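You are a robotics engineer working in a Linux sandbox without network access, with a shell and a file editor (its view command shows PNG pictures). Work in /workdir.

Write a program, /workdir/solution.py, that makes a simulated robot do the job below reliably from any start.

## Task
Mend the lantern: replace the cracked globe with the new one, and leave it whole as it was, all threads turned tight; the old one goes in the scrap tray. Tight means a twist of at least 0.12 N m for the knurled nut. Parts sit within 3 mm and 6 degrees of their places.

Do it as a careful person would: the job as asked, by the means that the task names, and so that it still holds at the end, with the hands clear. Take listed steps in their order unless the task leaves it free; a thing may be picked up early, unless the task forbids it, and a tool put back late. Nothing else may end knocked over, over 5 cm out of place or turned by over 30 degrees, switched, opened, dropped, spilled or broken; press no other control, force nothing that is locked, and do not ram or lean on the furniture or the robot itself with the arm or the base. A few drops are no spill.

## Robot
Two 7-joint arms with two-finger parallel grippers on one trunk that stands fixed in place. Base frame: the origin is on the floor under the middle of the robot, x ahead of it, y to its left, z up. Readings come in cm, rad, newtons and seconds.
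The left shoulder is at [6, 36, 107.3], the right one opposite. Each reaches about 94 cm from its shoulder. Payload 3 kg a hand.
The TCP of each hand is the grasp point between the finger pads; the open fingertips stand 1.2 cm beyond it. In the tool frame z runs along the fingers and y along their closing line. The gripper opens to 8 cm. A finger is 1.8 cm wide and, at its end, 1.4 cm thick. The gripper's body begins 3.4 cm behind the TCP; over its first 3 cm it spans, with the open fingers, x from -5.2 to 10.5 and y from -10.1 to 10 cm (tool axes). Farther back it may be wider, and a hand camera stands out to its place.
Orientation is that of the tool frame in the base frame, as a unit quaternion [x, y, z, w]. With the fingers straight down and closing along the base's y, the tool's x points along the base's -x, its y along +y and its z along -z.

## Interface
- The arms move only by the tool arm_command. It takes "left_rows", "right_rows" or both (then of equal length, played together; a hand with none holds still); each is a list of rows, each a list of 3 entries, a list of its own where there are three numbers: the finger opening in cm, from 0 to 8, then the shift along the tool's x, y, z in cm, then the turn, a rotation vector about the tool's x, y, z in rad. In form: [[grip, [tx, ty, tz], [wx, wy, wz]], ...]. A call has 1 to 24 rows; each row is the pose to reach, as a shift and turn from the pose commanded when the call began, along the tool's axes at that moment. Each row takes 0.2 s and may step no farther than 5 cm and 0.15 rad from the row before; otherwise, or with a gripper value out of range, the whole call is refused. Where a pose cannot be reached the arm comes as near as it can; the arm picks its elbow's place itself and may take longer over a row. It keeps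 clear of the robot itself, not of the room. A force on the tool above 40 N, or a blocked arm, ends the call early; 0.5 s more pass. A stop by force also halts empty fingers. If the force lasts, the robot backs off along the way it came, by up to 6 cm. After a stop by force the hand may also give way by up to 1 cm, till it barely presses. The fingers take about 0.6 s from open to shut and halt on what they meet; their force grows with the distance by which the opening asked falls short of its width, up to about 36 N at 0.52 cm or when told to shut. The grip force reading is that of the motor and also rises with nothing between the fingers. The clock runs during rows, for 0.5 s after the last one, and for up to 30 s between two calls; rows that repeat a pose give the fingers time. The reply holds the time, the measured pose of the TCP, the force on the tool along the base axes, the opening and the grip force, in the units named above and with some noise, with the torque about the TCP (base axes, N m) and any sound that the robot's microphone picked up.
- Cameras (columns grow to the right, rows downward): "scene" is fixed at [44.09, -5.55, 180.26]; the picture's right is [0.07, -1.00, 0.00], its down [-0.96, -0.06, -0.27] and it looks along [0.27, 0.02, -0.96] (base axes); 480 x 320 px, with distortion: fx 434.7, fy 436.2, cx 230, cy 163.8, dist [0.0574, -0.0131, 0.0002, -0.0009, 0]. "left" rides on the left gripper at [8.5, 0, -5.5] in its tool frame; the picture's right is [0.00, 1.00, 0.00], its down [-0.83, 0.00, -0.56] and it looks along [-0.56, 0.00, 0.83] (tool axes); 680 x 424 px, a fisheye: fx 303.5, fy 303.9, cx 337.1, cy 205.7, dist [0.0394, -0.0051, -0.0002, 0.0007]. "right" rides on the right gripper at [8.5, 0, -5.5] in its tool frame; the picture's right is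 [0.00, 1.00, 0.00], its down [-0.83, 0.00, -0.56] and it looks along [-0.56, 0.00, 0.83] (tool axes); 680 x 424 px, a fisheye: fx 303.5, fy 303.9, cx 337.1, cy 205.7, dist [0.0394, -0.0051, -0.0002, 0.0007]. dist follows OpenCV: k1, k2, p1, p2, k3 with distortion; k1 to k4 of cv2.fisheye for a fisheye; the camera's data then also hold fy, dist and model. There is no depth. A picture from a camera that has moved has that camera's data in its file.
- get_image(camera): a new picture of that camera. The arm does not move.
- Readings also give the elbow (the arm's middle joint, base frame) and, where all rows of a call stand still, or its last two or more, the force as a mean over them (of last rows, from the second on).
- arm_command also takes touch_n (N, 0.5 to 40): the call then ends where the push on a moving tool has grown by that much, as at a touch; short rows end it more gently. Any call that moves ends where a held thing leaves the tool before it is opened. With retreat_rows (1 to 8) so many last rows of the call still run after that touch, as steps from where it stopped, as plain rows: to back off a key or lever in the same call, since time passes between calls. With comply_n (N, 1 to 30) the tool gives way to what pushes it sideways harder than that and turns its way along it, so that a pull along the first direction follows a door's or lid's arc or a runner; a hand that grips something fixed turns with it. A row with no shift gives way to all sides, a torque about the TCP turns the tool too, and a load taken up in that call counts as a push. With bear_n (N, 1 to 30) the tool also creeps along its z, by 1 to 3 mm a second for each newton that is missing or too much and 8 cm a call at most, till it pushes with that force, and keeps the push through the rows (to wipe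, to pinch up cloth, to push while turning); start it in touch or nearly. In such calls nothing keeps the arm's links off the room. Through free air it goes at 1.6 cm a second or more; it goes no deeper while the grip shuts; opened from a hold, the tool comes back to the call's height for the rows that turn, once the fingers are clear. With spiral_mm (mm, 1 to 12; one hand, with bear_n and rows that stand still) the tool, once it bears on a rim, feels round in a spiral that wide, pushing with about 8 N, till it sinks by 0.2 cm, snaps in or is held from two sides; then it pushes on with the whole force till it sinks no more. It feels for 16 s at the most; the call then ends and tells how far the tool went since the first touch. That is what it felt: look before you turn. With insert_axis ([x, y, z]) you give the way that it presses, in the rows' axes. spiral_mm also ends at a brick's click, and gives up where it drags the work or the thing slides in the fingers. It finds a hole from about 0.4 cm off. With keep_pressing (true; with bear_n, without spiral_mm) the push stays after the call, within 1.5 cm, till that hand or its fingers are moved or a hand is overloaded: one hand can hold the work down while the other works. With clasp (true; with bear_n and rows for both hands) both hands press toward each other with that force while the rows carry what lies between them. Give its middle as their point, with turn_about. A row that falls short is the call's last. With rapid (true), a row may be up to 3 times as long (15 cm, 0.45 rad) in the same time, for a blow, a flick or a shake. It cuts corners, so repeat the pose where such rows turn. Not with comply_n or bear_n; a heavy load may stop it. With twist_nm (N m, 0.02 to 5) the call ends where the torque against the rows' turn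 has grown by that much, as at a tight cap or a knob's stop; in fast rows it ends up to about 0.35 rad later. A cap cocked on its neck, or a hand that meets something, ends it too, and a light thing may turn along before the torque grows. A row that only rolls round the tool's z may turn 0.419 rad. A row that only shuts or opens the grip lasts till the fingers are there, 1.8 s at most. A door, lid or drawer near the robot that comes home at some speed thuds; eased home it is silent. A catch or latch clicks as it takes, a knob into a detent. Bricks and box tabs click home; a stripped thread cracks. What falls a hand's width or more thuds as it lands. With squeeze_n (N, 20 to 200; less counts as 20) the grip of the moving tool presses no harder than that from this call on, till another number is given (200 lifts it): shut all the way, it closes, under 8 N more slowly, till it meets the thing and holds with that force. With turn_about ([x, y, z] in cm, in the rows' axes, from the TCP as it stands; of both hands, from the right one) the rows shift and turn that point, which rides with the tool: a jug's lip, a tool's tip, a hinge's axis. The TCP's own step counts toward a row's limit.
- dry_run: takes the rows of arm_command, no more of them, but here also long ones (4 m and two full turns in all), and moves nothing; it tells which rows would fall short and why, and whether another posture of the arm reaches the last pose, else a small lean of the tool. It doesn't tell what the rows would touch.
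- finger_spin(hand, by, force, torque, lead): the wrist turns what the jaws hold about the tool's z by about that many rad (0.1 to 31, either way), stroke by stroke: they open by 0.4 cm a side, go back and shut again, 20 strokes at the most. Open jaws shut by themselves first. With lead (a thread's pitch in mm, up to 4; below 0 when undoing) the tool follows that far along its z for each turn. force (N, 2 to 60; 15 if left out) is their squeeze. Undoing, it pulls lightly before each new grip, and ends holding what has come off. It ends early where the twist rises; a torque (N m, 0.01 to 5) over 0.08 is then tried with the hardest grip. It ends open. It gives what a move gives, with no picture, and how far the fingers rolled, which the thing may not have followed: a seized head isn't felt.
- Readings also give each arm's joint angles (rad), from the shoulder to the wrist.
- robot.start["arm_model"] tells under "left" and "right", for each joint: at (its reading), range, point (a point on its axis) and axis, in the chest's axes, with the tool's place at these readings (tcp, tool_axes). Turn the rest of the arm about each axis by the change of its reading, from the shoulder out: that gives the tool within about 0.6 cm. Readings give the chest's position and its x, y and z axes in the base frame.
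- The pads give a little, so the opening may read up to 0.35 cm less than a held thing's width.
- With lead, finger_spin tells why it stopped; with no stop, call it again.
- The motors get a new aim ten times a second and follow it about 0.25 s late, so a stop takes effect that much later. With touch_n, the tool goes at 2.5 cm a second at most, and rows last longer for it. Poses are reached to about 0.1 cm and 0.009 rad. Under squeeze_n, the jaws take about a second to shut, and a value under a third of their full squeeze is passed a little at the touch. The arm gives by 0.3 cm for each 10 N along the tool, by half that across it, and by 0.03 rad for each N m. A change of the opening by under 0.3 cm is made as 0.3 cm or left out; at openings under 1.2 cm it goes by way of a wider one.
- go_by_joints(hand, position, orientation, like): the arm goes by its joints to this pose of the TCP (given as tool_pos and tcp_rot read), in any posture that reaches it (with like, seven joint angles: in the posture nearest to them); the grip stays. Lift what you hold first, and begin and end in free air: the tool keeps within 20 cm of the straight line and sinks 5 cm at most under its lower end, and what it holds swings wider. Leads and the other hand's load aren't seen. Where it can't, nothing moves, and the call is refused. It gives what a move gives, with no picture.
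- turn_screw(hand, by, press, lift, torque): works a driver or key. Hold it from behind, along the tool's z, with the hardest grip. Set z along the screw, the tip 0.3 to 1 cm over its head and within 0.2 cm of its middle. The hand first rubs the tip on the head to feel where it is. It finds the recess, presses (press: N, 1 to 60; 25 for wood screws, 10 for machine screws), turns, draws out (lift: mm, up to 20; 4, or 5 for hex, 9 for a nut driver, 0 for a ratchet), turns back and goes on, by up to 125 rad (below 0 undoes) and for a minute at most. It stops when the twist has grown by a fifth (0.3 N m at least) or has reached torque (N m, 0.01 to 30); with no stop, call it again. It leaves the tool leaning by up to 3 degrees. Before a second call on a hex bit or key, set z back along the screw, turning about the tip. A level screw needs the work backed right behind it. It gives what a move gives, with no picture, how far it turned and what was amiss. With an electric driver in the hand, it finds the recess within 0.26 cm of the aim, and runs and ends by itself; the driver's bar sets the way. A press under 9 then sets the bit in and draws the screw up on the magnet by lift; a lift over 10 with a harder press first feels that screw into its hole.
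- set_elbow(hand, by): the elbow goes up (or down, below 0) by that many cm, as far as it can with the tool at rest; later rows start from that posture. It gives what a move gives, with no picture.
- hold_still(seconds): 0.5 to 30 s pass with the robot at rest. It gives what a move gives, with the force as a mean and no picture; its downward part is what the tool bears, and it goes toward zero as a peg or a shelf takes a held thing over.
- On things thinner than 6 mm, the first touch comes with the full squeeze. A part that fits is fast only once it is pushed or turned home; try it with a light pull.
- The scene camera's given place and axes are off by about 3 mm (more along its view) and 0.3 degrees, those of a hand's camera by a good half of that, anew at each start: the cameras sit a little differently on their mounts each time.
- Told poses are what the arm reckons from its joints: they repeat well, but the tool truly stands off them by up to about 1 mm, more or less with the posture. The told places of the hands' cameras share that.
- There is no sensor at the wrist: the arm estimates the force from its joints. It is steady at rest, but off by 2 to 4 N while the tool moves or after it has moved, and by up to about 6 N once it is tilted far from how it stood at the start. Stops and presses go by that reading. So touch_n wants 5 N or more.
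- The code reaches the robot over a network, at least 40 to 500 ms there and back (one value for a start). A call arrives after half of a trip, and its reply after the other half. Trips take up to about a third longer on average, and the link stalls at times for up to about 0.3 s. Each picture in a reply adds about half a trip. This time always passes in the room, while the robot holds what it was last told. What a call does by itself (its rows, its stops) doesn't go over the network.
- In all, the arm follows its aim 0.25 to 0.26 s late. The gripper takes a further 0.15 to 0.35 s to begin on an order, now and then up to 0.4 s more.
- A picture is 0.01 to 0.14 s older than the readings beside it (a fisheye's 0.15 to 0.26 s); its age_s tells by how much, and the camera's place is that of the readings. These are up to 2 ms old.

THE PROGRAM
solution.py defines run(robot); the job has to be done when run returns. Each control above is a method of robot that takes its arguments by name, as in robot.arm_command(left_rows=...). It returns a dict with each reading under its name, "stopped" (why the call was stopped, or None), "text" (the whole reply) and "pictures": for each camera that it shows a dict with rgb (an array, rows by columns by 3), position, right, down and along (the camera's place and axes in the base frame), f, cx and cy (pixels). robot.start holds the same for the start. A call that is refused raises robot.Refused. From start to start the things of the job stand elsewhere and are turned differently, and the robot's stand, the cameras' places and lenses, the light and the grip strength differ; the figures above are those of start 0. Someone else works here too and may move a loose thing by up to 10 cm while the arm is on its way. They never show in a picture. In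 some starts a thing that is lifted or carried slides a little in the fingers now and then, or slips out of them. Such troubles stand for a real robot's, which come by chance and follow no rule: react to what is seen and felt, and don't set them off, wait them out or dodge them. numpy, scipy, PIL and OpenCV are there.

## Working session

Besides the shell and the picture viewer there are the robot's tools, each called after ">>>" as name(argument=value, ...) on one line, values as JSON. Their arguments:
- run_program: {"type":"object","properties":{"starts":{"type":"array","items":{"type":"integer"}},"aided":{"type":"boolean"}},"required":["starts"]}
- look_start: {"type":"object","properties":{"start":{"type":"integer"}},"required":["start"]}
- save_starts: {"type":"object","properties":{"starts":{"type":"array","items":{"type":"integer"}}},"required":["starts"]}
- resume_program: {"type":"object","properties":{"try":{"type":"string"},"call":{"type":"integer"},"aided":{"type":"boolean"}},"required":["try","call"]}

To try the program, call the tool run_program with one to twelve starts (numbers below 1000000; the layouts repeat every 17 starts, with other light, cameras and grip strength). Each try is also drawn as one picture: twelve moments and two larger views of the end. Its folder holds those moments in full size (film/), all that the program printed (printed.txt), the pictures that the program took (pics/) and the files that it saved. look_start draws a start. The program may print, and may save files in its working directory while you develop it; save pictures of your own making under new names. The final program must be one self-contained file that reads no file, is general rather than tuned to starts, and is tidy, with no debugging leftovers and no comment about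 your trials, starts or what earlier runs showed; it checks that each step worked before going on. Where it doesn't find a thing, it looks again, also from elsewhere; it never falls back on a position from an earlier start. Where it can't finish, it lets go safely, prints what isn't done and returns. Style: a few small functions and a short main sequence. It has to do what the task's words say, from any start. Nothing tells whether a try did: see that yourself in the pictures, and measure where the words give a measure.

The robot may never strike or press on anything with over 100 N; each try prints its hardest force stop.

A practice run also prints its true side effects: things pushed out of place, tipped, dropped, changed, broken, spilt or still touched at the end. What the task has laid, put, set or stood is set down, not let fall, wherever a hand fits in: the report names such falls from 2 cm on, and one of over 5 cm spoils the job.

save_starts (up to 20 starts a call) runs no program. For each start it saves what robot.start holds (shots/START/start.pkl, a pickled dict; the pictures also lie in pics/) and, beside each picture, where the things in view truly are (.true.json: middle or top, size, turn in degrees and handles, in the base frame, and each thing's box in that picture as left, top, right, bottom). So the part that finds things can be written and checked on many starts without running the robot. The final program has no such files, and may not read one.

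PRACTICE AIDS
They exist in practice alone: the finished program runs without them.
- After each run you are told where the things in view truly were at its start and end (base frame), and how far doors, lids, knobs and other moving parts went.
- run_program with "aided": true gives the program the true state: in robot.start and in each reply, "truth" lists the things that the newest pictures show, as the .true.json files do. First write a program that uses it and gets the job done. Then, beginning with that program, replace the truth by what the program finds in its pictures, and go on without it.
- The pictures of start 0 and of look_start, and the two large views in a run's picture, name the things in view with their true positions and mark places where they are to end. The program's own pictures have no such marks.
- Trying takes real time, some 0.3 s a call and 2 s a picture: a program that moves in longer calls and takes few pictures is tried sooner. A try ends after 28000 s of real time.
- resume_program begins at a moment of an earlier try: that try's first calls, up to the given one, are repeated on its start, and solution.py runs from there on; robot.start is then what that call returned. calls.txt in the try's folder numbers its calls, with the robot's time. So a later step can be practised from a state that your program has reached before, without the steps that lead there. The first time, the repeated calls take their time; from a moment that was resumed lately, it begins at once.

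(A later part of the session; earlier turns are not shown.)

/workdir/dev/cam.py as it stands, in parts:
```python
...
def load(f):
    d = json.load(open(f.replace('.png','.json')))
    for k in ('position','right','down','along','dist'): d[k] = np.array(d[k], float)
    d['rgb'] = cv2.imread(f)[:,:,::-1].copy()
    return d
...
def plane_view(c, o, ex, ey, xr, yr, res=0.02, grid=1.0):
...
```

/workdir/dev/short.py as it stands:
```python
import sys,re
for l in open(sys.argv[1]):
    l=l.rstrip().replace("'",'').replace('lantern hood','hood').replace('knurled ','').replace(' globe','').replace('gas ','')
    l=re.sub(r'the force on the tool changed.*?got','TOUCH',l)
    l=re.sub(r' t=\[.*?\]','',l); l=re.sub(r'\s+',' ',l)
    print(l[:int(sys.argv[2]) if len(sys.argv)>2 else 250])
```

View /tmp/v/a.png

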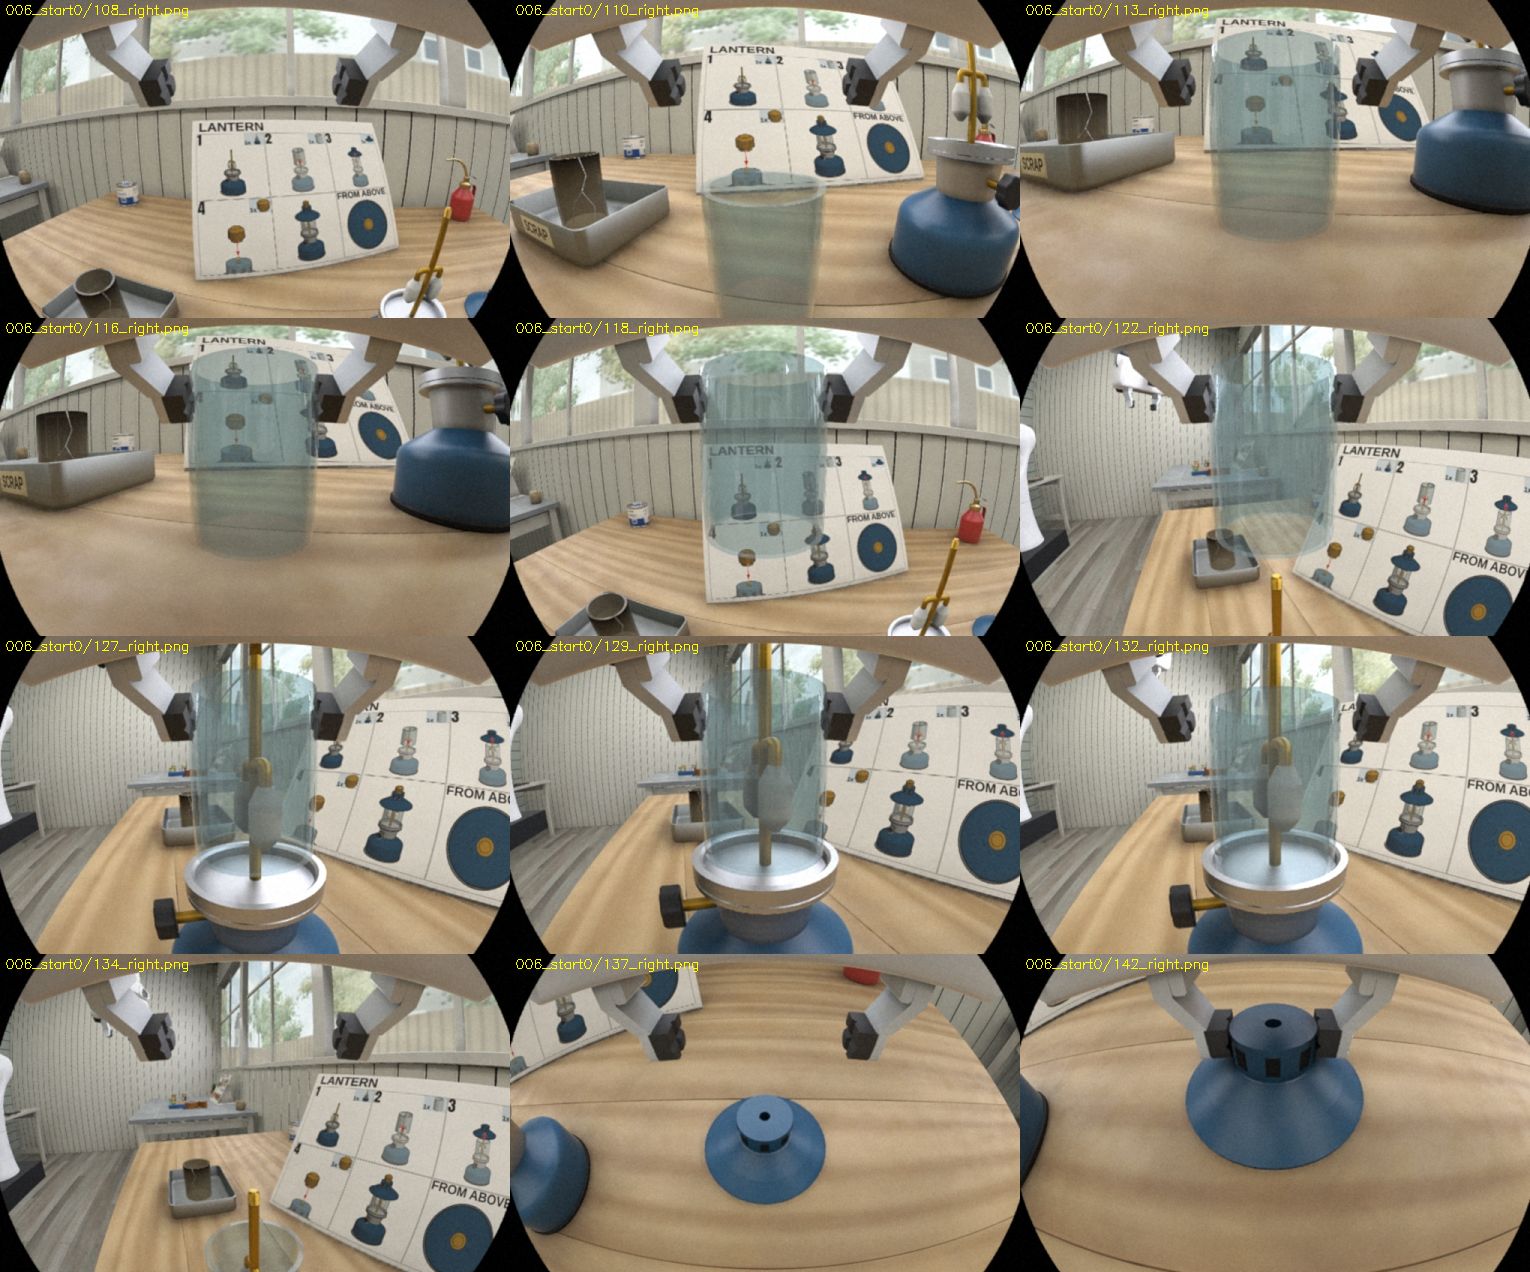

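View /tmp/v/b.png

```text
The path /tmp/v/b.png does not exist. Please provide a valid path.
```

```bash
cd /workdir; python3 - <<'E'
import pickle,numpy as np,json
s=pickle.load(open('shots/0/start.pkl','rb'))
print([k for k in s])
for side in('left','right'):
    m=s['arm_model'][side]
    print(side,{k:(v if k!='joints' else None) for k,v in m.items()})
    for j in m['joints']: print('  ',j)
print({k:s[k] for k in s if 'chest' in k})
for st in range(17):
    T={}
    for c in ('right','left','scene'):
        for t in json.load(open(f'shots/{st}/pics/000_{c}.true.json'))['things']:
            T[t['name']]=t
    L=np.array(T['lantern hood']['centre'][:2])
    print(st,L,[ (n,np.round(np.array(t.get('centre',t.get('top'))[:2])-L,1).tolist(),t.get('yaw'),t.get('size')) for n,t in T.items() if n in('new globe',) or ('lantern' not in n and 'nut' not in n and 'globe' not in n and 'tray' not in n)])
E
cat dev/e4.py | head -60
```

```text
['stopped', 'text', 'time', 'left_tool_pos', 'left_tcp_rot', 'left_force', 'left_torque', 'left_width', 'left_grasp_force', 'left_joint angles', 'left_elbow', 'right_tool_pos', 'right_tcp_rot', 'right_force', 'right_torque', 'right_width', 'right_grasp_force', 'right_joint angles', 'right_elbow', 'chest position', 'chest axes', 'pictures', 'arm_model']
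left {'at': [0.20926, 0.12968, 0.09285, 1.72369, -0.01222, 1.2891, 0.30491], 'range': [[-2.86234, 2.86234], [-1.72788, 1.72788], [-2.86234, 2.86234], [0.10472, 3.03687], [-2.86234, 2.86234], [-0.57596, 3.12414], [-3.64774, 2.07694]], 'point': [[6.0, 36.0, 0.0], [6.0, 36.0, 0.0], [10.0, 35.15, 31.33], [17.81, 32.71, 30.27], [55.21, 21.05, 27.51], [55.21, 21.05, 27.51], [63.6, 18.41, 16.8]], 'axis': [[0.0, 0.0, -1.0], [0.2077, 0.9782, 0.0], [-0.1266, 0.0269, -0.9916], [0.2968, 0.9549, -0.012], [-0.9162, 0.2883, 0.2783], [0.3001, 0.9539, -0.0002], [0.0004, 0.0001, 1.0]], 'slides': [False, False, False, False, False, False, False], 'tcp': [63.6, 18.41, 6.8], 'tool_axes': [[-1.0, -0.0002, 0.0004], [-0.0002, 1.0, -0.0001], [-0.0004, -0.0001, -1.0]]}
def lean(yaw, tilt=50): return tool_axes(yaw, tilt)
def run(robot):
    L = np.array([73,-19,0.])
    a = Arm(robot, 'right'); a.grip = 8
    R = lean(70); z = R.apply([0,0,1])
    C = L + [0,0,90.4-1.3] - 0.3*z
    d = a.R.inv().apply(C-a.p); w = (a.R.inv()*R).as_rotvec()
    print(robot.dry_run(right_rows=[[8, d.tolist(), w.tolist()]]))
    d = a.R.inv().apply(np.array([95,20,80])-a.p)
    print(robot.dry_run(right_rows=[[8, d.tolist(), w.tolist()]]))
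    h = np.array([z[0],z[1],0])/np.hypot(z[0],z[1])
    a.move(C-8*h+[0,0,12], R); brief('pre', a); tr(robot)
    a.move(C-8*h, R); brief('pre', a); tr(robot)
    a.move(C-4*h, R); brief('pre', a); tr(robot)
    a.move(C, R, step=0.5, touch_n=5); brief('at', a); a.move(C,R); brief('at', a); tr(robot)
    a.move(grip=0); brief('shut', a); tr(robot)
    a.move(C+[0,0,1.5], R, step=0.5); brief('lift', a); tr(robot)
    a.move(C+[0,0,14], R, step=1); brief('lift', a); tr(robot)
    # radial heading at the table
    M = np.array([63, 5, 0.])
    for yaw in (50, 35):
        a.move(C+[0,0,14], lean(yaw)); brief('yaw', a)
    a.move(M+[0,0,103], lean(35)); brief('over', a); tr(robot)
    for zz in (98, 93, 88, 84, 81.5):
        a.move(M+[0,0,zz], lean(35)); brief('down', a)
    tr(robot); tr(robot,'scene')
    a.move(M+[0,0,79.5], lean(35), step=0.3, touch_n=5); brief('touch', a); tr(robot)
    a.move(grip=8); brief('open', a); tr(robot)
    a.move(M+[0,0,100], lean(35)); brief('up', a); tr(robot)Traceback (most recent call last):
  File "<stdin>", line 7, in <module>
KeyError: 'joints'
```

```bash
cd /workdir; cat > /tmp/v/top.py <<'E'
import sys; sys.path.insert(0,'dev')
from cam import *
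ims=[]
for s in range(17):
    T={t['name']:t for t in json.load(open(f'shots/{s}/pics/000_right.true.json'))['things']}
    L=np.array(T['lantern hood']['centre'])
    c=load(f'shots/{s}/pics/000_right.png')
    im=plane_view(c,[L[0],L[1],74],[0,-1,0],[1,0,0],(-60,55),(-25,55),res=0.33,grid=10)
    cv2.putText(im,str(s),(30,40),0,1,(0,255,255),2)
    ims.append(im)
ims+= [ims[0]*0]*3
cv2.imwrite('/tmp/v/a.png',np.vstack([np.hstack(ims[i:i+4]) for i in range(0,20,4)]))
E
python3 /tmp/v/top.py
```

```text
(no output)
```

View /tmp/v/a.png

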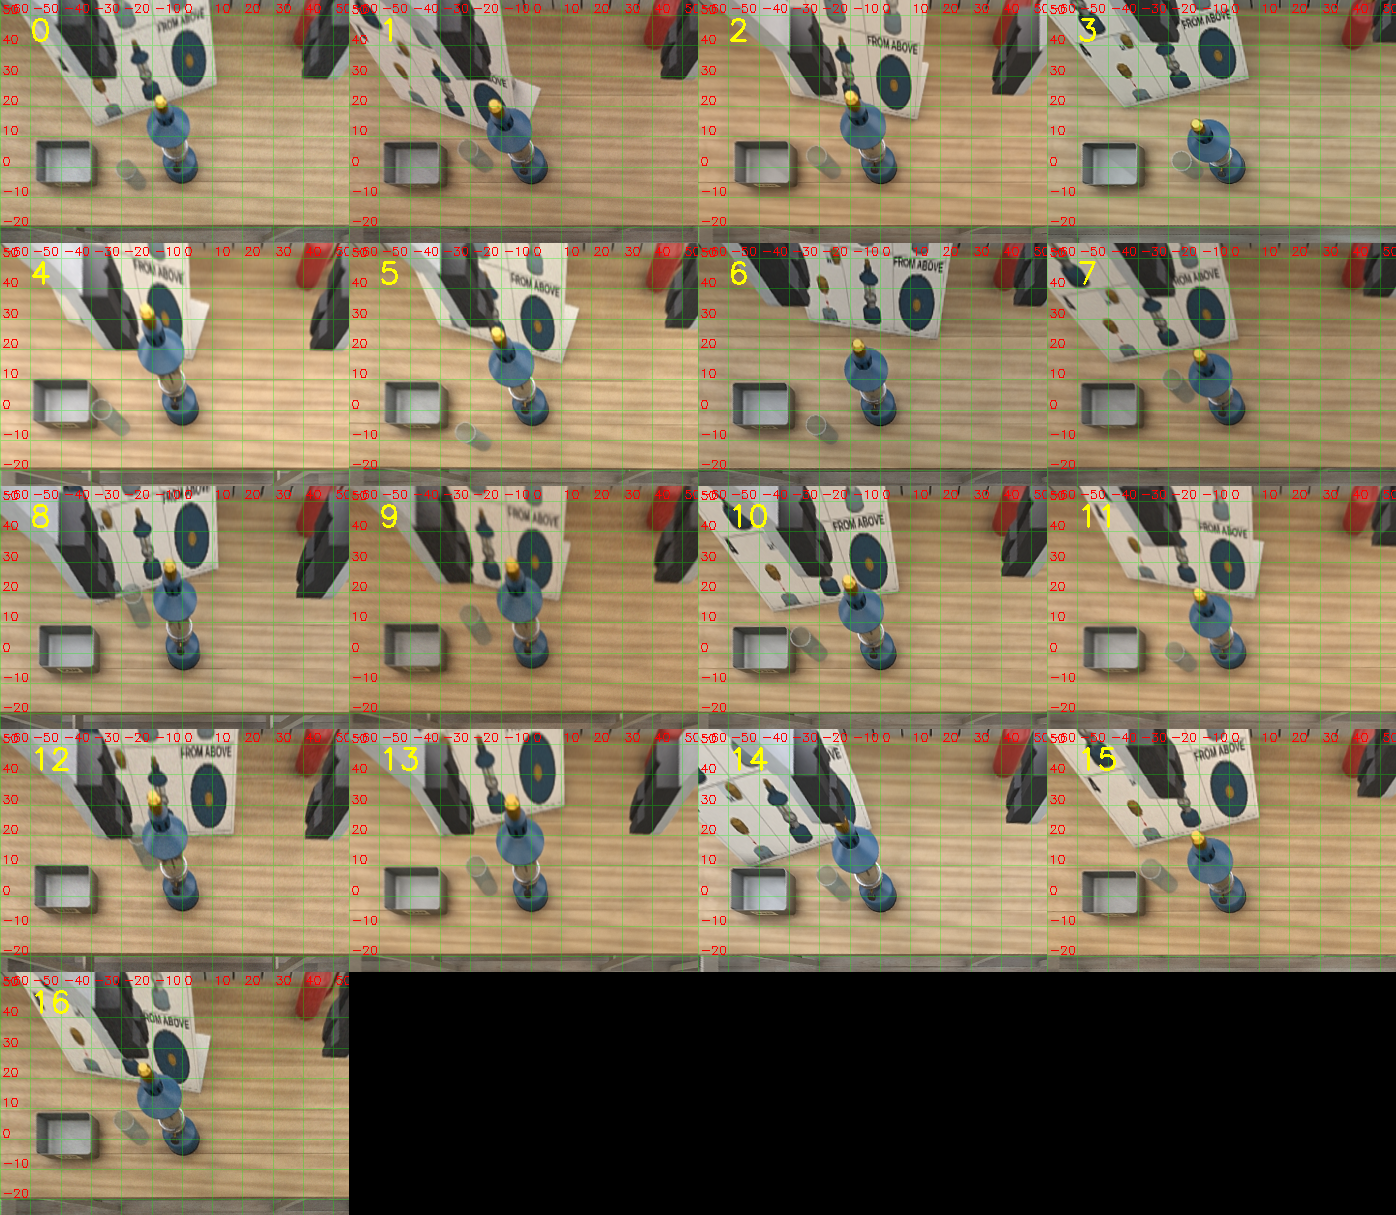

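```bash
cd /workdir; cat > dev/kin.py <<'E'
import numpy as np, pickle
from scipy.spatial.transform import Rotation as Rot
UP=np.array([0,0,1.])
def tool_axes(heading, lean=0.0):
    return Rot.from_euler("ZY", [heading, 180 - lean], degrees=True)
class Kin:
    def __init__(s, start, side):
        m=start['arm_model'][side]; A=np.array(start['chest axes']); c=np.array(start['chest position'])
        s.at=np.array(m['at']); s.lo,s.hi=np.array(m['range']).T
        s.point=np.array(m['point'])@A+c; s.axis=np.array(m['axis'])@A
        s.axis/=np.linalg.norm(s.axis,axis=1,keepdims=True)
        s.tcp=np.array(m['tcp'])@A+c; s.rot=Rot.from_matrix((np.array(m['tool_axes'])@A).T)
    def fk(s,q):
        R=Rot.identity(len(q)); t=np.zeros((len(q),3)); P=[];X=[]
        for k in range(7):
            p=R.apply(s.point[k])+t; a=R.apply(s.axis[k]); P.append(p); X.append(a)
            r=Rot.from_rotvec(a*(q[:,k:k+1]-s.at[k])); R=r*R; t=r.apply(t-p)+p
        return R.apply(s.tcp)+t, R*s.rot, np.stack(P,1), np.stack(X,1)
    def ik(s,p,R,q,n=60,margin=0.08):
        q=q.copy()
        for _ in range(n):
            tp,tR,P,X=s.fk(q)
            e=np.hstack([(p-tp)/30,(R*tR.inv()).as_rotvec()])
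            J=np.concatenate([np.cross(X,tp[:,None]-P)/30,X],2)
            d=J@np.linalg.solve(J.transpose(0,2,1)@J+0.003*np.eye(6),e[...,None])
            d=d[...,0]; d*=np.minimum(1,0.3/np.abs(d).max(1,keepdims=True).clip(1e-9))
            q=np.clip(q+d,s.lo+margin,s.hi-margin)
        return q,np.linalg.norm(e,axis=1)*30
E
python3 - <<'E'
import sys; sys.path.insert(0,'dev')
from kin import *
import time
st=pickle.load(open('shots/0/start.pkl','rb'))
K=Kin(st,'right')
print(tool_axes(0).as_quat(), tool_axes(30,45).apply([0,0,1]), K.lo,K.hi)
print(K.fk(np.array([st['right_joint angles']]))[0], st['right_tool_pos'])
H=np.arange(-60,91,15)
np.set_printoptions(precision=2,suppress=True,linewidth=200)
print('heading',H)
for name,P in [('lant',(73,-29,89.4)),('lant',(73,-29,104)),('lant',(73,-19,89.4)),('lant',(73,-9,89.4)),('lant',(78,-14,89.4)),('g5',(62,-2.6,80.5)),('g0',(68,-4.5,80.5)),('g13',(75.7,-15,80.5)),('g12',(88.7,-13.3,80.5)),('g7',(77.8,5,80.5)),('g7up',(77.8,5,104)),('near',(60,-15,80.5)),('tray',(71,22.5,81)),('tray',(76,17.5,81)),('tray',(73,17,81))]:
    t=time.time()
    R=Rot.concatenate([tool_axes(h,45) for h in H])
    az=np.arctan2(P[1]+36,P[0]-6)
    q0=np.tile([-az,0.5,0,1.5,0,0.6,0],(len(H),1)).astype(float); 
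    q,e=K.ik(np.array(P,float),R,q0)
    print(name,P,'err',e,'\n     q6',q[:,5],'\n     q5',q[:,4],'\n     q7',q[:,6],'\n     q4',q[:,3],'\n     q3',q[:,2]) if name in('lant','g5','g12') and P[2]<100 and P[1]!=-19 and P[1]!=-14 else print(name,P,'err',e,'\n     q6',q[:,5])
print(time.time()-t)
E
```

```text
[0.000000e+00 1.000000e+00 0.000000e+00 6.123234e-17] [ 0.61237244  0.35355339 -0.70710678] [-2.86234 -1.72788 -2.86234  0.10472 -2.86234 -0.57596 -3.64774] [2.86234 1.72788 2.86234 3.03687 2.86234 3.12414 2.07694]
[[ 49.68284914 -29.20887573 120.72815947]] [49.68, -29.2, 120.75]
heading [-60 -45 -30 -15   0  15  30  45  60  75  90]
lant (73, -29, 89.4) err [0. 0. 0. 0. 0. 0. 0. 0. 0. 0. 0.] 
     q6 [ 0.58  0.28 -0.02 -0.25 -0.37 -0.35 -0.21  0.03  0.32  0.61  0.89] 
     q5 [-0.55 -0.56 -0.43 -0.16 -0.03  0.06  0.19  0.38  0.45  0.41  0.32] 
     q7 [ 1.81  1.65  1.35  0.8   0.23 -0.36 -0.91 -1.35 -1.61 -1.76 -1.88] 
     q4 [1.88 2.   2.09 2.16 2.18 2.17 2.15 2.09 1.99 1.86 1.7 ] 
     q3 [-0.76 -0.89 -0.95 -0.78 -0.28  0.42  0.83  0.96  0.91  0.83  0.77]
lant (73, -29, 104) err [0. 0. 0. 0. 0. 0. 0. 0. 0. 0. 0.] 
     q6 [ 0.88  0.64  0.38  0.12 -0.06 -0.05  0.14  0.39  0.64  0.89  1.13]
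lant (73, -19, 89.4) err [0. 0. 0. 0. 0. 0. 0. 0. 0. 0. 0.] 
     q6 [ 0.79  0.51  0.19 -0.1  -0.28 -0.34 -0.27 -0.08  0.18  0.47  0.75]
lant (73, -9, 89.4) err [0. 0. 0. 0. 0. 0. 0. 0. 0. 0. 0.] 
     q6 [ 1.02  0.74  0.45  0.12 -0.14 -0.27 -0.26 -0.13  0.09  0.37  0.65] 
     q5 [-0.59 -0.71 -0.77 -0.66 -0.31 -0.04  0.03  0.18  0.28  0.33  0.26] 
     q7 [ 1.95  1.86  1.75  1.5   0.95  0.27 -0.29 -0.86 -1.23 -1.49 -1.63] 
     q4 [1.46 1.64 1.77 1.87 1.96 1.99 1.99 1.96 1.9  1.8  1.66] 
     q3 [-0.4  -0.46 -0.58 -0.76 -0.71 -0.27  0.31  0.71  0.85  0.85  0.83]
lant (78, -14, 89.4) err [0. 0. 0. 0. 0. 0. 0. 0. 0. 0. 0.] 
     q6 [ 0.95  0.65  0.35  0.07 -0.14 -0.22 -0.17 -0.01  0.23  0.51  0.81]
g5 (62, -2.6, 80.5) err [0.01 0.01 0.   0.   0.   0.11 2.93 0.13 0.   0.   0.  ] 
     q6 [ 0.87  0.63  0.39  0.02 -0.27 -0.5  -0.5  -0.5  -0.3  -0.    0.31] 
     q5 [-0.23 -0.49 -0.72 -0.5   0.27  0.4   0.23  0.25  0.37  0.6   0.55] 
     q7 [ 2.    2.    2.    1.7   0.75  0.1  -0.3  -0.88 -1.36 -1.77 -1.88] 
     q4 [1.67 1.82 1.93 2.05 2.13 2.13 2.15 2.14 2.12 2.05 1.96] 
     q3 [-0.72 -0.67 -0.71 -0.91 -0.73 -0.24  0.24  0.71  0.91  0.91  0.81]
g0 (68, -4.5, 80.5) err [0.02 0.   0.   0.   0.   0.   0.   0.   0.   0.   0.  ] 
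     q6 [ 0.92  0.68  0.37  0.01 -0.24 -0.42 -0.46 -0.36 -0.15  0.13  0.42]
g13 (75.7, -15, 80.5) err [0. 0. 0. 0. 0. 0. 0. 0. 0. 0. 0.] 
     q6 [ 0.79  0.48  0.17 -0.1  -0.3  -0.39 -0.33 -0.15  0.09  0.38  0.68]
g12 (88.7, -13.3, 80.5) err [3.56 0.32 0.   0.   0.   0.   0.   0.   0.   0.2  3.38] 
     q6 [ 1.1   0.95  0.52  0.24  0.05 -0.02  0.04  0.23  0.5   0.94  1.2 ] 
     q5 [-0.04 -0.09 -0.25 -0.19 -0.13 -0.13 -0.13 -0.08 -0.02  0.01  0.  ] 
     q7 [ 1.62  1.44  1.31  1.03  0.62  0.12 -0.4  -0.85 -1.18 -1.42 -1.61] 
     q4 [0.58 0.47 0.95 1.1  1.16 1.18 1.17 1.11 0.96 0.47 0.34] 
     q3 [-0.73 -0.7  -0.58 -0.54 -0.35  0.01  0.39  0.64  0.74  0.77  0.77]
g7 (77.8, 5, 80.5) err [3.81 0.34 0.   0.   0.   0.   0.   0.   0.   0.   0.  ] 
     q6 [ 1.42  1.17  0.75  0.41  0.13 -0.06 -0.13 -0.06  0.13  0.39  0.71]
g7up (77.8, 5, 104) err [4.04 0.16 0.   0.   0.   0.   0.   0.   0.   0.   0.  ] 
     q6 [1.53 1.43 1.07 0.79 0.53 0.32 0.2  0.24 0.39 0.63 0.93]
near (60, -15, 80.5) err [0.   0.   0.   0.   2.53 8.04 7.3  0.7  0.   0.   0.  ] 
     q6 [ 0.58  0.33  0.   -0.3  -0.5  -0.5  -0.5  -0.5  -0.26  0.07  0.38]
tray (71, 22.5, 81) err [10.69  7.5   4.38  1.35  0.    0.    0.    0.    0.    0.    0.  ] 
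     q6 [1.52 1.33 1.13 0.99 0.72 0.37 0.1  0.09 0.16 0.39 0.74]
tray (76, 17.5, 81) err [10.29  7.14  4.08  1.31  0.    0.    0.    0.    0.    0.    1.38] 
     q6 [1.35 1.18 1.   0.77 0.55 0.24 0.1  0.1  0.24 0.5  0.9 ]
tray (73, 17, 81) err [7.79 4.52 1.86 0.   0.   0.   0.   0.   0.   0.   0.  ] 
     q6 [ 1.3   1.12  1.04  0.81  0.46  0.14 -0.01 -0.02  0.11  0.34  0.65]
0.03641915321350098
```

```bash
cd /workdir; python3 dev/short.py runs/006_start0/printed.txt 230 | head -70; grep -n "stop=" runs/006_start0/printed.txt | grep -v "stop=None" | cut -c1-420 | head -20
```

```text
[285.9] away: p=[ 57.94 -24.86 108.17] w=7.94 g=0.0 f=[1.5 1.8 0. ] q=[-1.829 0.534 1.909 2.501 -1.361 0.211 0.846] stop=None []
[288.3] L over: p=[63.1 5.17 92.01] w=7.99 g=0.0 f=[0.8 0.5 0.7] q=[ 0.319 0.48 0.195 1.813 -0.122 0.859 0.047] stop=None []
 truth {new: ([68.1, -4.5, 77.7], -153.0, 0), hood: ([78.0, -40.1, 76.0], -90.0, 0), nut: ([64.0, -40.0, 75.0], 83.0, 0), cracked: ([63.2, 5.2, 77.7], -125.0, 0), lantern: ([73.0, -19.0, 84.2], -90.0, 0)}
[292.9] L shut: p=[63.27 5.2 80.03] w=5.75 g=35.7 f=[ 0. -0.2 1.2] q=[ 0.344 0.698 0.159 1.801 -0.169 0.653 0.077] stop=None []
 truth {new: ([68.1, -4.5, 77.7], -153.0, 0), hood: ([78.0, -40.1, 76.0], -90.0, 0), nut: ([64.0, -40.0, 75.0], 83.0, 0), cracked: ([63.2, 5.2, 77.8], -125.0, 0), lantern: ([73.0, -19.0, 84.2], -90.0, 0)}
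 truth {new: ([68.1, -4.5, 77.7], -153.0, 0), hood: ([78.0, -40.1, 76.0], -90.0, 0), nut: ([64.0, -40.0, 75.0], 83.0, 0), cracked: ([73.0, 17.1, 85.7], -125.0, 0), lantern: ([73.0, -19.0, 84.2], -90.0, 0)}
[300.6] L touch: p=[73.06 17.01 80.42] w=5.75 g=35.9 f=[1.2 0.7 0.6] q=[ 0.168 0.808 0.127 1.578 -0.133 0.763 -0.171] stop=stopped in row 8 (left hand): TOUCH ["stopped in row 8 (left hand): TOUCH"]
 truth {new: ([68.1, -4.5, 77.7], -153.0, 0), hood: ([78.0, -40.1, 76.0], -90.0, 0), nut: ([64.0, -40.0, 75.0], 83.0, 0), cracked: ([73.0, 17.0, 78.2], -125.0, 0), lantern: ([73.0, -19.0, 84.2], -90.0, 0)}
 truth {new: ([68.1, -4.5, 77.7], -153.0, 0), hood: ([78.0, -40.1, 76.0], -90.0, 0), nut: ([64.0, -40.0, 75.0], 83.0, 0), cracked: ([72.9, 17.0, 78.1], -125.0, 0), lantern: ([73.0, -19.0, 84.2], -90.0, 0)}
[310.2] over new: p=[ 67.87 -4.56 102.5 ] w=7.94 g=0.0 f=[ 0.9 0.1 -1.2] q=[-0.478 0.531 1.026 1.958 -1.567 0.525 1.442] stop=None []
 truth {new: ([68.1, -4.5, 77.7], -153.0, 0), hood: ([78.0, -40.1, 76.0], -90.0, 0), nut: ([64.0, -40.0, 75.0], 83.0, 0), cracked: ([72.9, 17.0, 78.1], -125.0, 0), lantern: ([73.0, -19.0, 84.2], -90.0, 0)}
[312.4] over new: p=[68. -4.62 86.52] w=7.94 g=0.0 f=[ 2.4 0.8 -0.4] q=[-0.312 0.827 0.834 1.887 -2.066 0.569 1.799] stop=None []
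 truth {new: ([68.1, -4.5, 77.7], -153.0, 0), hood: ([78.0, -40.1, 76.0], -90.0, 0), nut: ([64.0, -40.0, 75.0], 83.0, 0), cracked: ([72.9, 17.0, 78.1], -125.0, 0), lantern: ([73.0, -19.0, 84.2], -90.0, 0)}
[315.1] at new: p=[67.87 -4.53 80.48] w=7.94 g=0.0 f=[ 1.1 -0.2 -2. ] q=[-0.258 0.949 0.78 1.833 -2.204 0.604 1.885] stop=None []
 truth {new: ([68.1, -4.5, 77.7], -153.0, 0), hood: ([78.0, -40.1, 76.0], -90.0, 0), nut: ([64.0, -40.0, 75.0], 83.0, 0), cracked: ([72.9, 17.0, 78.1], -125.0, 0), lantern: ([73.0, -19.0, 84.2], -90.0, 0)}
[317.4] shut: p=[67.85 -4.51 80.49] w=5.72 g=36.4 f=[ 0.9 -0.1 -2. ] q=[-0.258 0.949 0.78 1.834 -2.204 0.604 1.885] stop=None []
 truth {new: ([68.1, -4.4, 77.7], -154.0, 0), hood: ([78.0, -40.1, 76.0], -90.0, 0), nut: ([64.0, -40.0, 75.0], 83.0, 0), cracked: ([72.9, 17.0, 78.1], -125.0, 0), lantern: ([73.0, -19.0, 84.2], -90.0, 0)}
[319.9] up: p=[ 67.96 -4.63 103.5 ] w=5.67 g=34.4 f=[ 2.1 0.3 -2.8] q=[-0.49 0.513 1.038 1.957 -1.532 0.522 1.41 ] stop=None []
 truth {new: ([68.4, -4.5, 100.7], -158.0, 0), hood: ([78.0, -40.1, 76.0], -90.0, 0), nut: ([64.0, -40.0, 75.0], 83.0, 0), cracked: ([72.9, 17.0, 78.1], -125.0, 0), lantern: ([73.0, -19.0, 84.2], -90.0, 0)}
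[324.9] over rod: p=[ 72.92 -19.18 103.4 ] w=5.67 g=34.4 f=[ 0.9 0.7 -1.1] q=[-1.025 1.297 1.524 1.843 -0.873 0.768 -0.635] stop=None []
 truth {new: ([73.1, -18.7, 100.7], -98.0, 0), hood: ([78.0, -40.1, 76.0], -90.0, 0), nut: ([64.0, -40.0, 75.0], 83.0, 0), cracked: ([72.9, 17.0, 78.1], -125.0, 0), lantern: ([73.0, -19.0, 84.2], -90.0, 0)}
[330.3] over seat: p=[ 72.88 -19.17 90.94] w=5.67 g=34.4 f=[ 2.4 0.9 -1.4] q=[-0.984 1.403 1.326 1.861 -1.005 0.595 -0.67 ] stop=None []
 truth {new: ([73.1, -18.7, 88.2], -99.0, 0), hood: ([78.0, -40.1, 76.0], -90.0, 0), nut: ([64.0, -40.0, 75.0], 83.0, 0), cracked: ([72.9, 17.0, 78.1], -125.0, 0), lantern: ([73.0, -19.0, 84.2], -90.0, 0)}
[332.7] seat: p=[ 72.89 -19.13 90.1 ] w=5.67 g=34.2 f=[ 2.4 1.3 -1. ] q=[-0.977 1.41 1.312 1.857 -1.007 0.583 -0.677] stop=stopped in row 6 (right hand): TOUCH ["stopped in row 6 (right hand): TOUCH"]
 truth {new: ([73.1, -18.6, 87.4], -99.0, 0), hood: ([78.0, -40.1, 76.0], -90.0, 0), nut: ([64.0, -40.0, 75.0], 83.0, 0), cracked: ([72.9, 17.0, 78.1], -125.0, 0), lantern: ([73.0, -19.0, 84.2], -90.0, 0)}
 truth {new: ([73.0, -18.9, 86.6], -97.0, 0), hood: ([78.0, -40.1, 76.0], -90.0, 0), nut: ([64.0, -40.0, 75.0], 83.0, 0), cracked: ([72.9, 17.0, 78.1], -125.0, 0), lantern: ([73.0, -19.0, 84.2], -90.0, 0)}
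[336.5] up: p=[ 72.98 -19.2 102.12] w=7.97 g=0.0 f=[ 2.4 1.5 -1.3] q=[-1.025 1.297 1.499 1.855 -0.895 0.735 -0.628] stop=None []
 truth {new: ([73.0, -18.9, 86.6], -97.0, 0), hood: ([78.0, -40.1, 76.0], -90.0, 0), nut: ([64.0, -40.0, 75.0], 83.0, 0), cracked: ([72.9, 17.0, 78.1], -125.0, 0), lantern: ([73.0, -19.0, 84.2], -90.0, 0)}
[342.1] over hood: p=[ 77.97 -40.11 84.93] w=7.97 g=0.0 f=[0.1 1.3 0.4] q=[-0.714 1.087 0.948 1.401 -0.92 1.129 0.374] stop=None []
 truth {new: ([73.0, -18.9, 86.6], -97.0, 0), hood: ([78.0, -40.1, 76.0], -90.0, 0), nut: ([64.0, -40.0, 75.0], 83.0, 0), cracked: ([72.9, 17.0, 78.1], -125.0, 0), lantern: ([73.0, -19.0, 84.2], -90.0, 0), oil can: ([115.0, -57.0,
[347.6] hood: p=[ 78.01 -40.04 77.77] w=3.75 g=35.6 f=[0.3 1.1 0.3] q=[-0.668 1.199 0.88 1.356 -0.976 1.047 0.384] stop=None []
 truth {new: ([73.0, -18.9, 86.6], -97.0, 0), hood: ([78.0, -40.0, 76.0], -90.0, 0), nut: ([64.0, -40.0, 75.0], 83.0, 0), cracked: ([72.9, 17.0, 78.1], -125.0, 0), lantern: ([73.0, -19.0, 84.2], -90.0, 0), oil can: ([115.0, -57.0,
 truth {new: ([73.0, -18.9, 86.6], -97.0, 0), hood: ([77.2, -35.8, 76.0], -90.0, 0), nut: ([64.0, -40.0, 75.0], 83.0, 0), cracked: ([72.9, 17.0, 78.1], -125.0, 0), lantern: ([73.0, -19.0, 84.2], -90.0, 0)}
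[357.6] over: p=[ 73.12 -19.03 95.61] w=0.0 g=25.8 f=[1.7 0.6 8.4] q=[-0.531 0.869 1.058 1.543 -0.799 1.203 0.672] stop=None [stops so far: 1, the hardest at 50 N]
 truth {new: ([73.0, -19.0, 86.6], -97.0, 0), hood: ([77.2, -35.8, 76.0], -90.0, 0), nut: ([64.0, -40.0, 75.0], 83.0, 0), cracked: ([72.9, 17.0, 78.1], -125.0, 0), lantern: ([73.0, -19.0, 84.2], -90.0, 0)}
[359.4] hood seat: p=[ 73.11 -19.04 95.62] w=0.0 g=25.6 f=[0.2 0.7 0.4] q=[-0.531 0.866 1.054 1.546 -0.796 1.199 0.67 ] stop=stopped in row 2 (right hand): TOUCH [stops so far: 1, the hardest at 50 N, "stopped in row 2 (right hand
 truth {new: ([73.0, -19.0, 86.6], -97.0, 0), hood: ([77.2, -35.8, 76.0], -90.0, 0), nut: ([64.0, -40.0, 75.0], 83.0, 0), cracked: ([72.9, 17.0, 78.1], -125.0, 0), lantern: ([73.0, -19.0, 84.2], -90.0, 0)}
 truth {new: ([73.0, -19.0, 86.6], -97.0, 0), hood: ([77.2, -35.8, 76.0], -90.0, 0), nut: ([64.0, -40.0, 75.0], 83.0, 0), cracked: ([72.9, 17.0, 78.1], -125.0, 0), lantern: ([73.0, -19.0, 84.2], -90.0, 0)}
 truth {new: ([73.0, -19.0, 86.6], -97.0, 0), hood: ([77.2, -35.8, 76.0], -90.0, 0), nut: ([64.0, -40.0, 75.0], 83.0, 0), cracked: ([72.9, 17.0, 78.1], -125.0, 0), lantern: ([73.0, -19.0, 84.2], -90.0, 0)}
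[372.1] nut: p=[ 64. -40.09 75.57] w=2.43 g=35.7 f=[0.5 0.8 0.8] q=[-0.922 0.941 0.841 1.977 -1.075 0.756 0.592] stop=None [stops so far: 1, the hardest at 50 N]
 truth {new: ([73.0, -19.0, 86.6], -97.0, 0), hood: ([77.2, -35.8, 76.0], -90.0, 0), nut: ([64.0, -40.0, 75.1], 83.0, 0), cracked: ([72.9, 17.0, 78.1], -125.0, 0), lantern: ([73.0, -19.0, 84.2], -90.0, 0)}
 truth {new: ([73.0, -19.0, 86.6], -97.0, 0), hood: ([77.2, -35.8, 76.0], -90.0, 0), nut: ([73.0, -19.0, 98.3], 80.0, 0), cracked: ([72.9, 17.0, 78.1], -125.0, 0), lantern: ([73.0, -19.0, 84.2], -90.0, 0)}
[378.3] over: p=[ 72.98 -19. 96.79] w=2.4 g=36.1 f=[0.9 0.3 0.8] q=[-0.527 0.841 1.049 1.539 -0.757 1.213 0.653] stop=None [stops so far: 1, the hardest at 50 N]
 truth {new: ([73.0, -19.0, 86.6], -97.0, 0), hood: ([77.2, -35.8, 76.0], -90.0, 0), nut: ([72.9, -19.0, 96.1], 80.0, 0), cracked: ([72.9, 17.0, 78.1], -125.0, 0), lantern: ([73.0, -19.0, 84.2], -90.0, 0)}
[381.0] nut seat: p=[ 73. -19.01 95.97] w=2.4 g=35.4 f=[1.6 1.5 0.8] q=[-0.52 0.846 1.037 1.543 -0.761 1.199 0.654] stop=stopped in row 7 (right hand): TOUCH [stops so far: 1, the hardest at 50 N, "stopped in row 7 (right hand): T
 truth {new: ([73.0, -19.0, 86.6], -97.0, 0), hood: ([77.2, -35.8, 76.0], -90.0, 0), nut: ([73.0, -19.0, 95.3], 80.0, 0), cracked: ([72.9, 17.0, 78.1], -125.0, 0), lantern: ([73.0, -19.0, 84.2], -90.0, 0)}
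[444.5] spin: p=[ 73. -18.95 95.66] w=3.83 g=0.0 f=[ 1.2 -0.2 0.7] q=[ 0.244 0.543 0.007 1.599 -0.012 0.991 1.494] stop=None [stops so far: 1, the hardest at 50 N, fingers rolled: 16.93, strokes: 6]
 truth {new: ([73.0, -19.0, 86.6], -97.0, 0), hood: ([77.2, -35.8, 76.0], -90.0, 0), nut: ([73.0, -19.0, 95.0], -172.0, 0), cracked: ([72.9, 17.0, 78.1], -125.0, 0), lantern: ([73.0, -19.0, 84.2], -90.0, 0)}
[508.6] spin: p=[ 73.01 -19.01 95.41] w=3.83 g=0.1 f=[ 1.4 1. -0.2] q=[ 0.407 0.559 -0.187 1.588 0.094 1.005 1.794] stop=None [stops so far: 1, the hardest at 50 N, fingers rolled: 16.057, strokes: 6]
 truth {new: ([73.1, -19.0, 86.6], -97.0, 0), hood: ([77.2, -35.8, 76.0], -90.0, 0), nut: ([73.0, -19.0, 94.8], -12.0, 0), cracked: ([72.9, 17.0, 78.1], -125.0, 0), lantern: ([73.0, -19.0, 84.2], -90.0, 0)}
[545.7] spin: p=[ 73.05 -18.87 95.29] w=3.78 g=0.0 f=[ 0.2 -0.2 -0.2] q=[ 0.194 0.555 0.072 1.588 -0.061 1. 0.223] stop=the twist at the wrist rose to the torque asked for [stops so far: 1, the hardest at 50 N, fingers rolled: 4.5
 truth {new: ([72.9, -18.9, 86.6], -100.0, 0), hood: ([77.2, -35.8, 76.0], -90.0, 0), nut: ([72.8, -18.9, 94.7], 78.0, 0), cracked: ([72.9, 17.0, 78.1], -125.0, 0), lantern: ([72.8, -18.9, 84.2], -94.0, 0)}
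 truth {new: ([72.9, -18.9, 86.6], -100.0, 0), hood: ([77.2, -35.8, 76.0], -90.0, 0), nut: ([72.8, -18.9, 94.7], 78.0, 0), cracked: ([72.9, 17.0, 78.1], -125.0, 0), lantern: ([72.8, -18.9, 84.2], -94.0, 0)}
7:[300.6] L touch: p=[73.06 17.01 80.42] w=5.75 g=35.9 f=[1.2 0.7 0.6] t=[0.09, 0.09, 0.02] q=[ 0.168  0.808  0.127  1.578 -0.133  0.763 -0.171] stop=stopped in row 8 (left hand): the force on the tool changed by as much as was asked; the commanded pose now lies on the row's line, as far along as the tool got ["stopped in row 8 (left hand): the force on the tool changed by as much as was asked; the commanded pose now
24:[332.7] seat: p=[ 72.89 -19.13  90.1 ] w=5.67 g=34.2 f=[ 2.4  1.3 -1. ] t=[0.28, 0.18, 0.22] q=[-0.977  1.41   1.312  1.857 -1.007  0.583 -0.677] stop=stopped in row 6 (right hand): the force on the tool changed by as much as was asked; the commanded pose now lies on the row's line, as far along as the tool got ["stopped in row 6 (right hand): the force on the tool changed by as much as was asked; the commanded po
36:[359.4] hood seat: p=[ 73.11 -19.04  95.62] w=0.0 g=25.6 f=[0.2 0.7 0.4] t=[0.12, 0.02, 0.06] q=[-0.531  0.866  1.054  1.546 -0.796  1.199  0.67 ] stop=stopped in row 2 (right hand): the force on the tool changed by as much as was asked; the commanded pose now lies on the row's line, as far along as the tool got ['stops so far: 1, the hardest at 50 N', "stopped in row 2 (right hand): the force on the tool changed 
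45:[381.0] nut seat: p=[ 73.   -19.01  95.97] w=2.4 g=35.4 f=[1.6 1.5 0.8] t=[-0.1, 0.07, 0.27] q=[-0.52   0.846  1.037  1.543 -0.761  1.199  0.654] stop=stopped in row 7 (right hand): the force on the tool changed by as much as was asked; the commanded pose now lies on the row's line, as far along as the tool got ['stops so far: 1, the hardest at 50 N', "stopped in row 7 (right hand): the force on the tool changed b
51:[545.7] spin: p=[ 73.05 -18.87  95.29] w=3.78 g=0.0 f=[ 0.2 -0.2 -0.2] t=[0.01, -0.03, 0.09] q=[ 0.194  0.555  0.072  1.588 -0.061  1.     0.223] stop=the twist at the wrist rose to the torque asked for ['stops so far: 1, the hardest at 50 N', 'fingers rolled: 4.573', 'strokes: 4', 'stopped: the twist at the wrist rose to the torque asked for']
```

```bash
cd /workdir; cat dev/e8.py; head -12 runs/006_start0/calls.txt | cut -c1-200
```

```text
def run(robot):
    a = Arm(robot, 'right'); U=np.array([0,0,1.])
    T = truth(robot.start); L = np.array(T['knurled nut']['centre'])
    def yaws():
        T = truth(robot.get_image(camera='right'))
        k = T.get('gas lantern valve knob')
        return (T['knurled nut']['yaw'], T['knurled nut']['centre'], T['cracked globe']['yaw'], T.get('gas lantern',{}).get('yaw'), k and k['centre'])
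    def roll(d, pre=0, **kw):
        n = max(1,int(np.ceil(abs(d)/kw.pop('st',0.4))))
        rows=[[a.grip,[0,0,0],[0,0,0]]]*pre+[[a.grip,[0,0,0],[0,0,d*k/n]] for k in range(1,n+1)]
        a.take(robot.arm_command(right_rows=rows, **kw))
    R0 = tool_axes(0)
    a.move(L+6*U, R0, grip=4.5)
    for bear, tw in ((6,0.17),(6,None),(10,0.2),(10,0.3),(10,None),(15,0.25),(15,None)):
        c = np.array(truth(robot.get_image(camera='right'))['knurled nut']['centre'])
        a.move(grip=4); settle(a, c+0.6*U, R0); a.move(grip=0); brief('grip', a); print(yaws())
        roll(-0.8, pre=6, st=0.05, bear_n=bear); brief('loosen %g'%bear, a); print(yaws())
        a.move(grip=4); settle(a, c+0.6*U, a.R); a.move(grip=0)
        kw = {} if tw is None else dict(twist_nm=tw)
        roll(1.2, pre=6, st=0.07, bear_n=bear, **kw); brief('tighten %g %s'%(bear,tw), a); print(yaws())
1 2.6 s arm_command
2 3.6 s arm_command
3 5.2 s arm_command
4 6.2 s arm_command
5 6.5 s get_image
6 74.8 s finger_spin
7 75.1 s get_image
8 152.0 s finger_spin
9 152.2 s get_image
10 198.8 s finger_spin
11 199.1 s get_image
12 200.6 s arm_command
```

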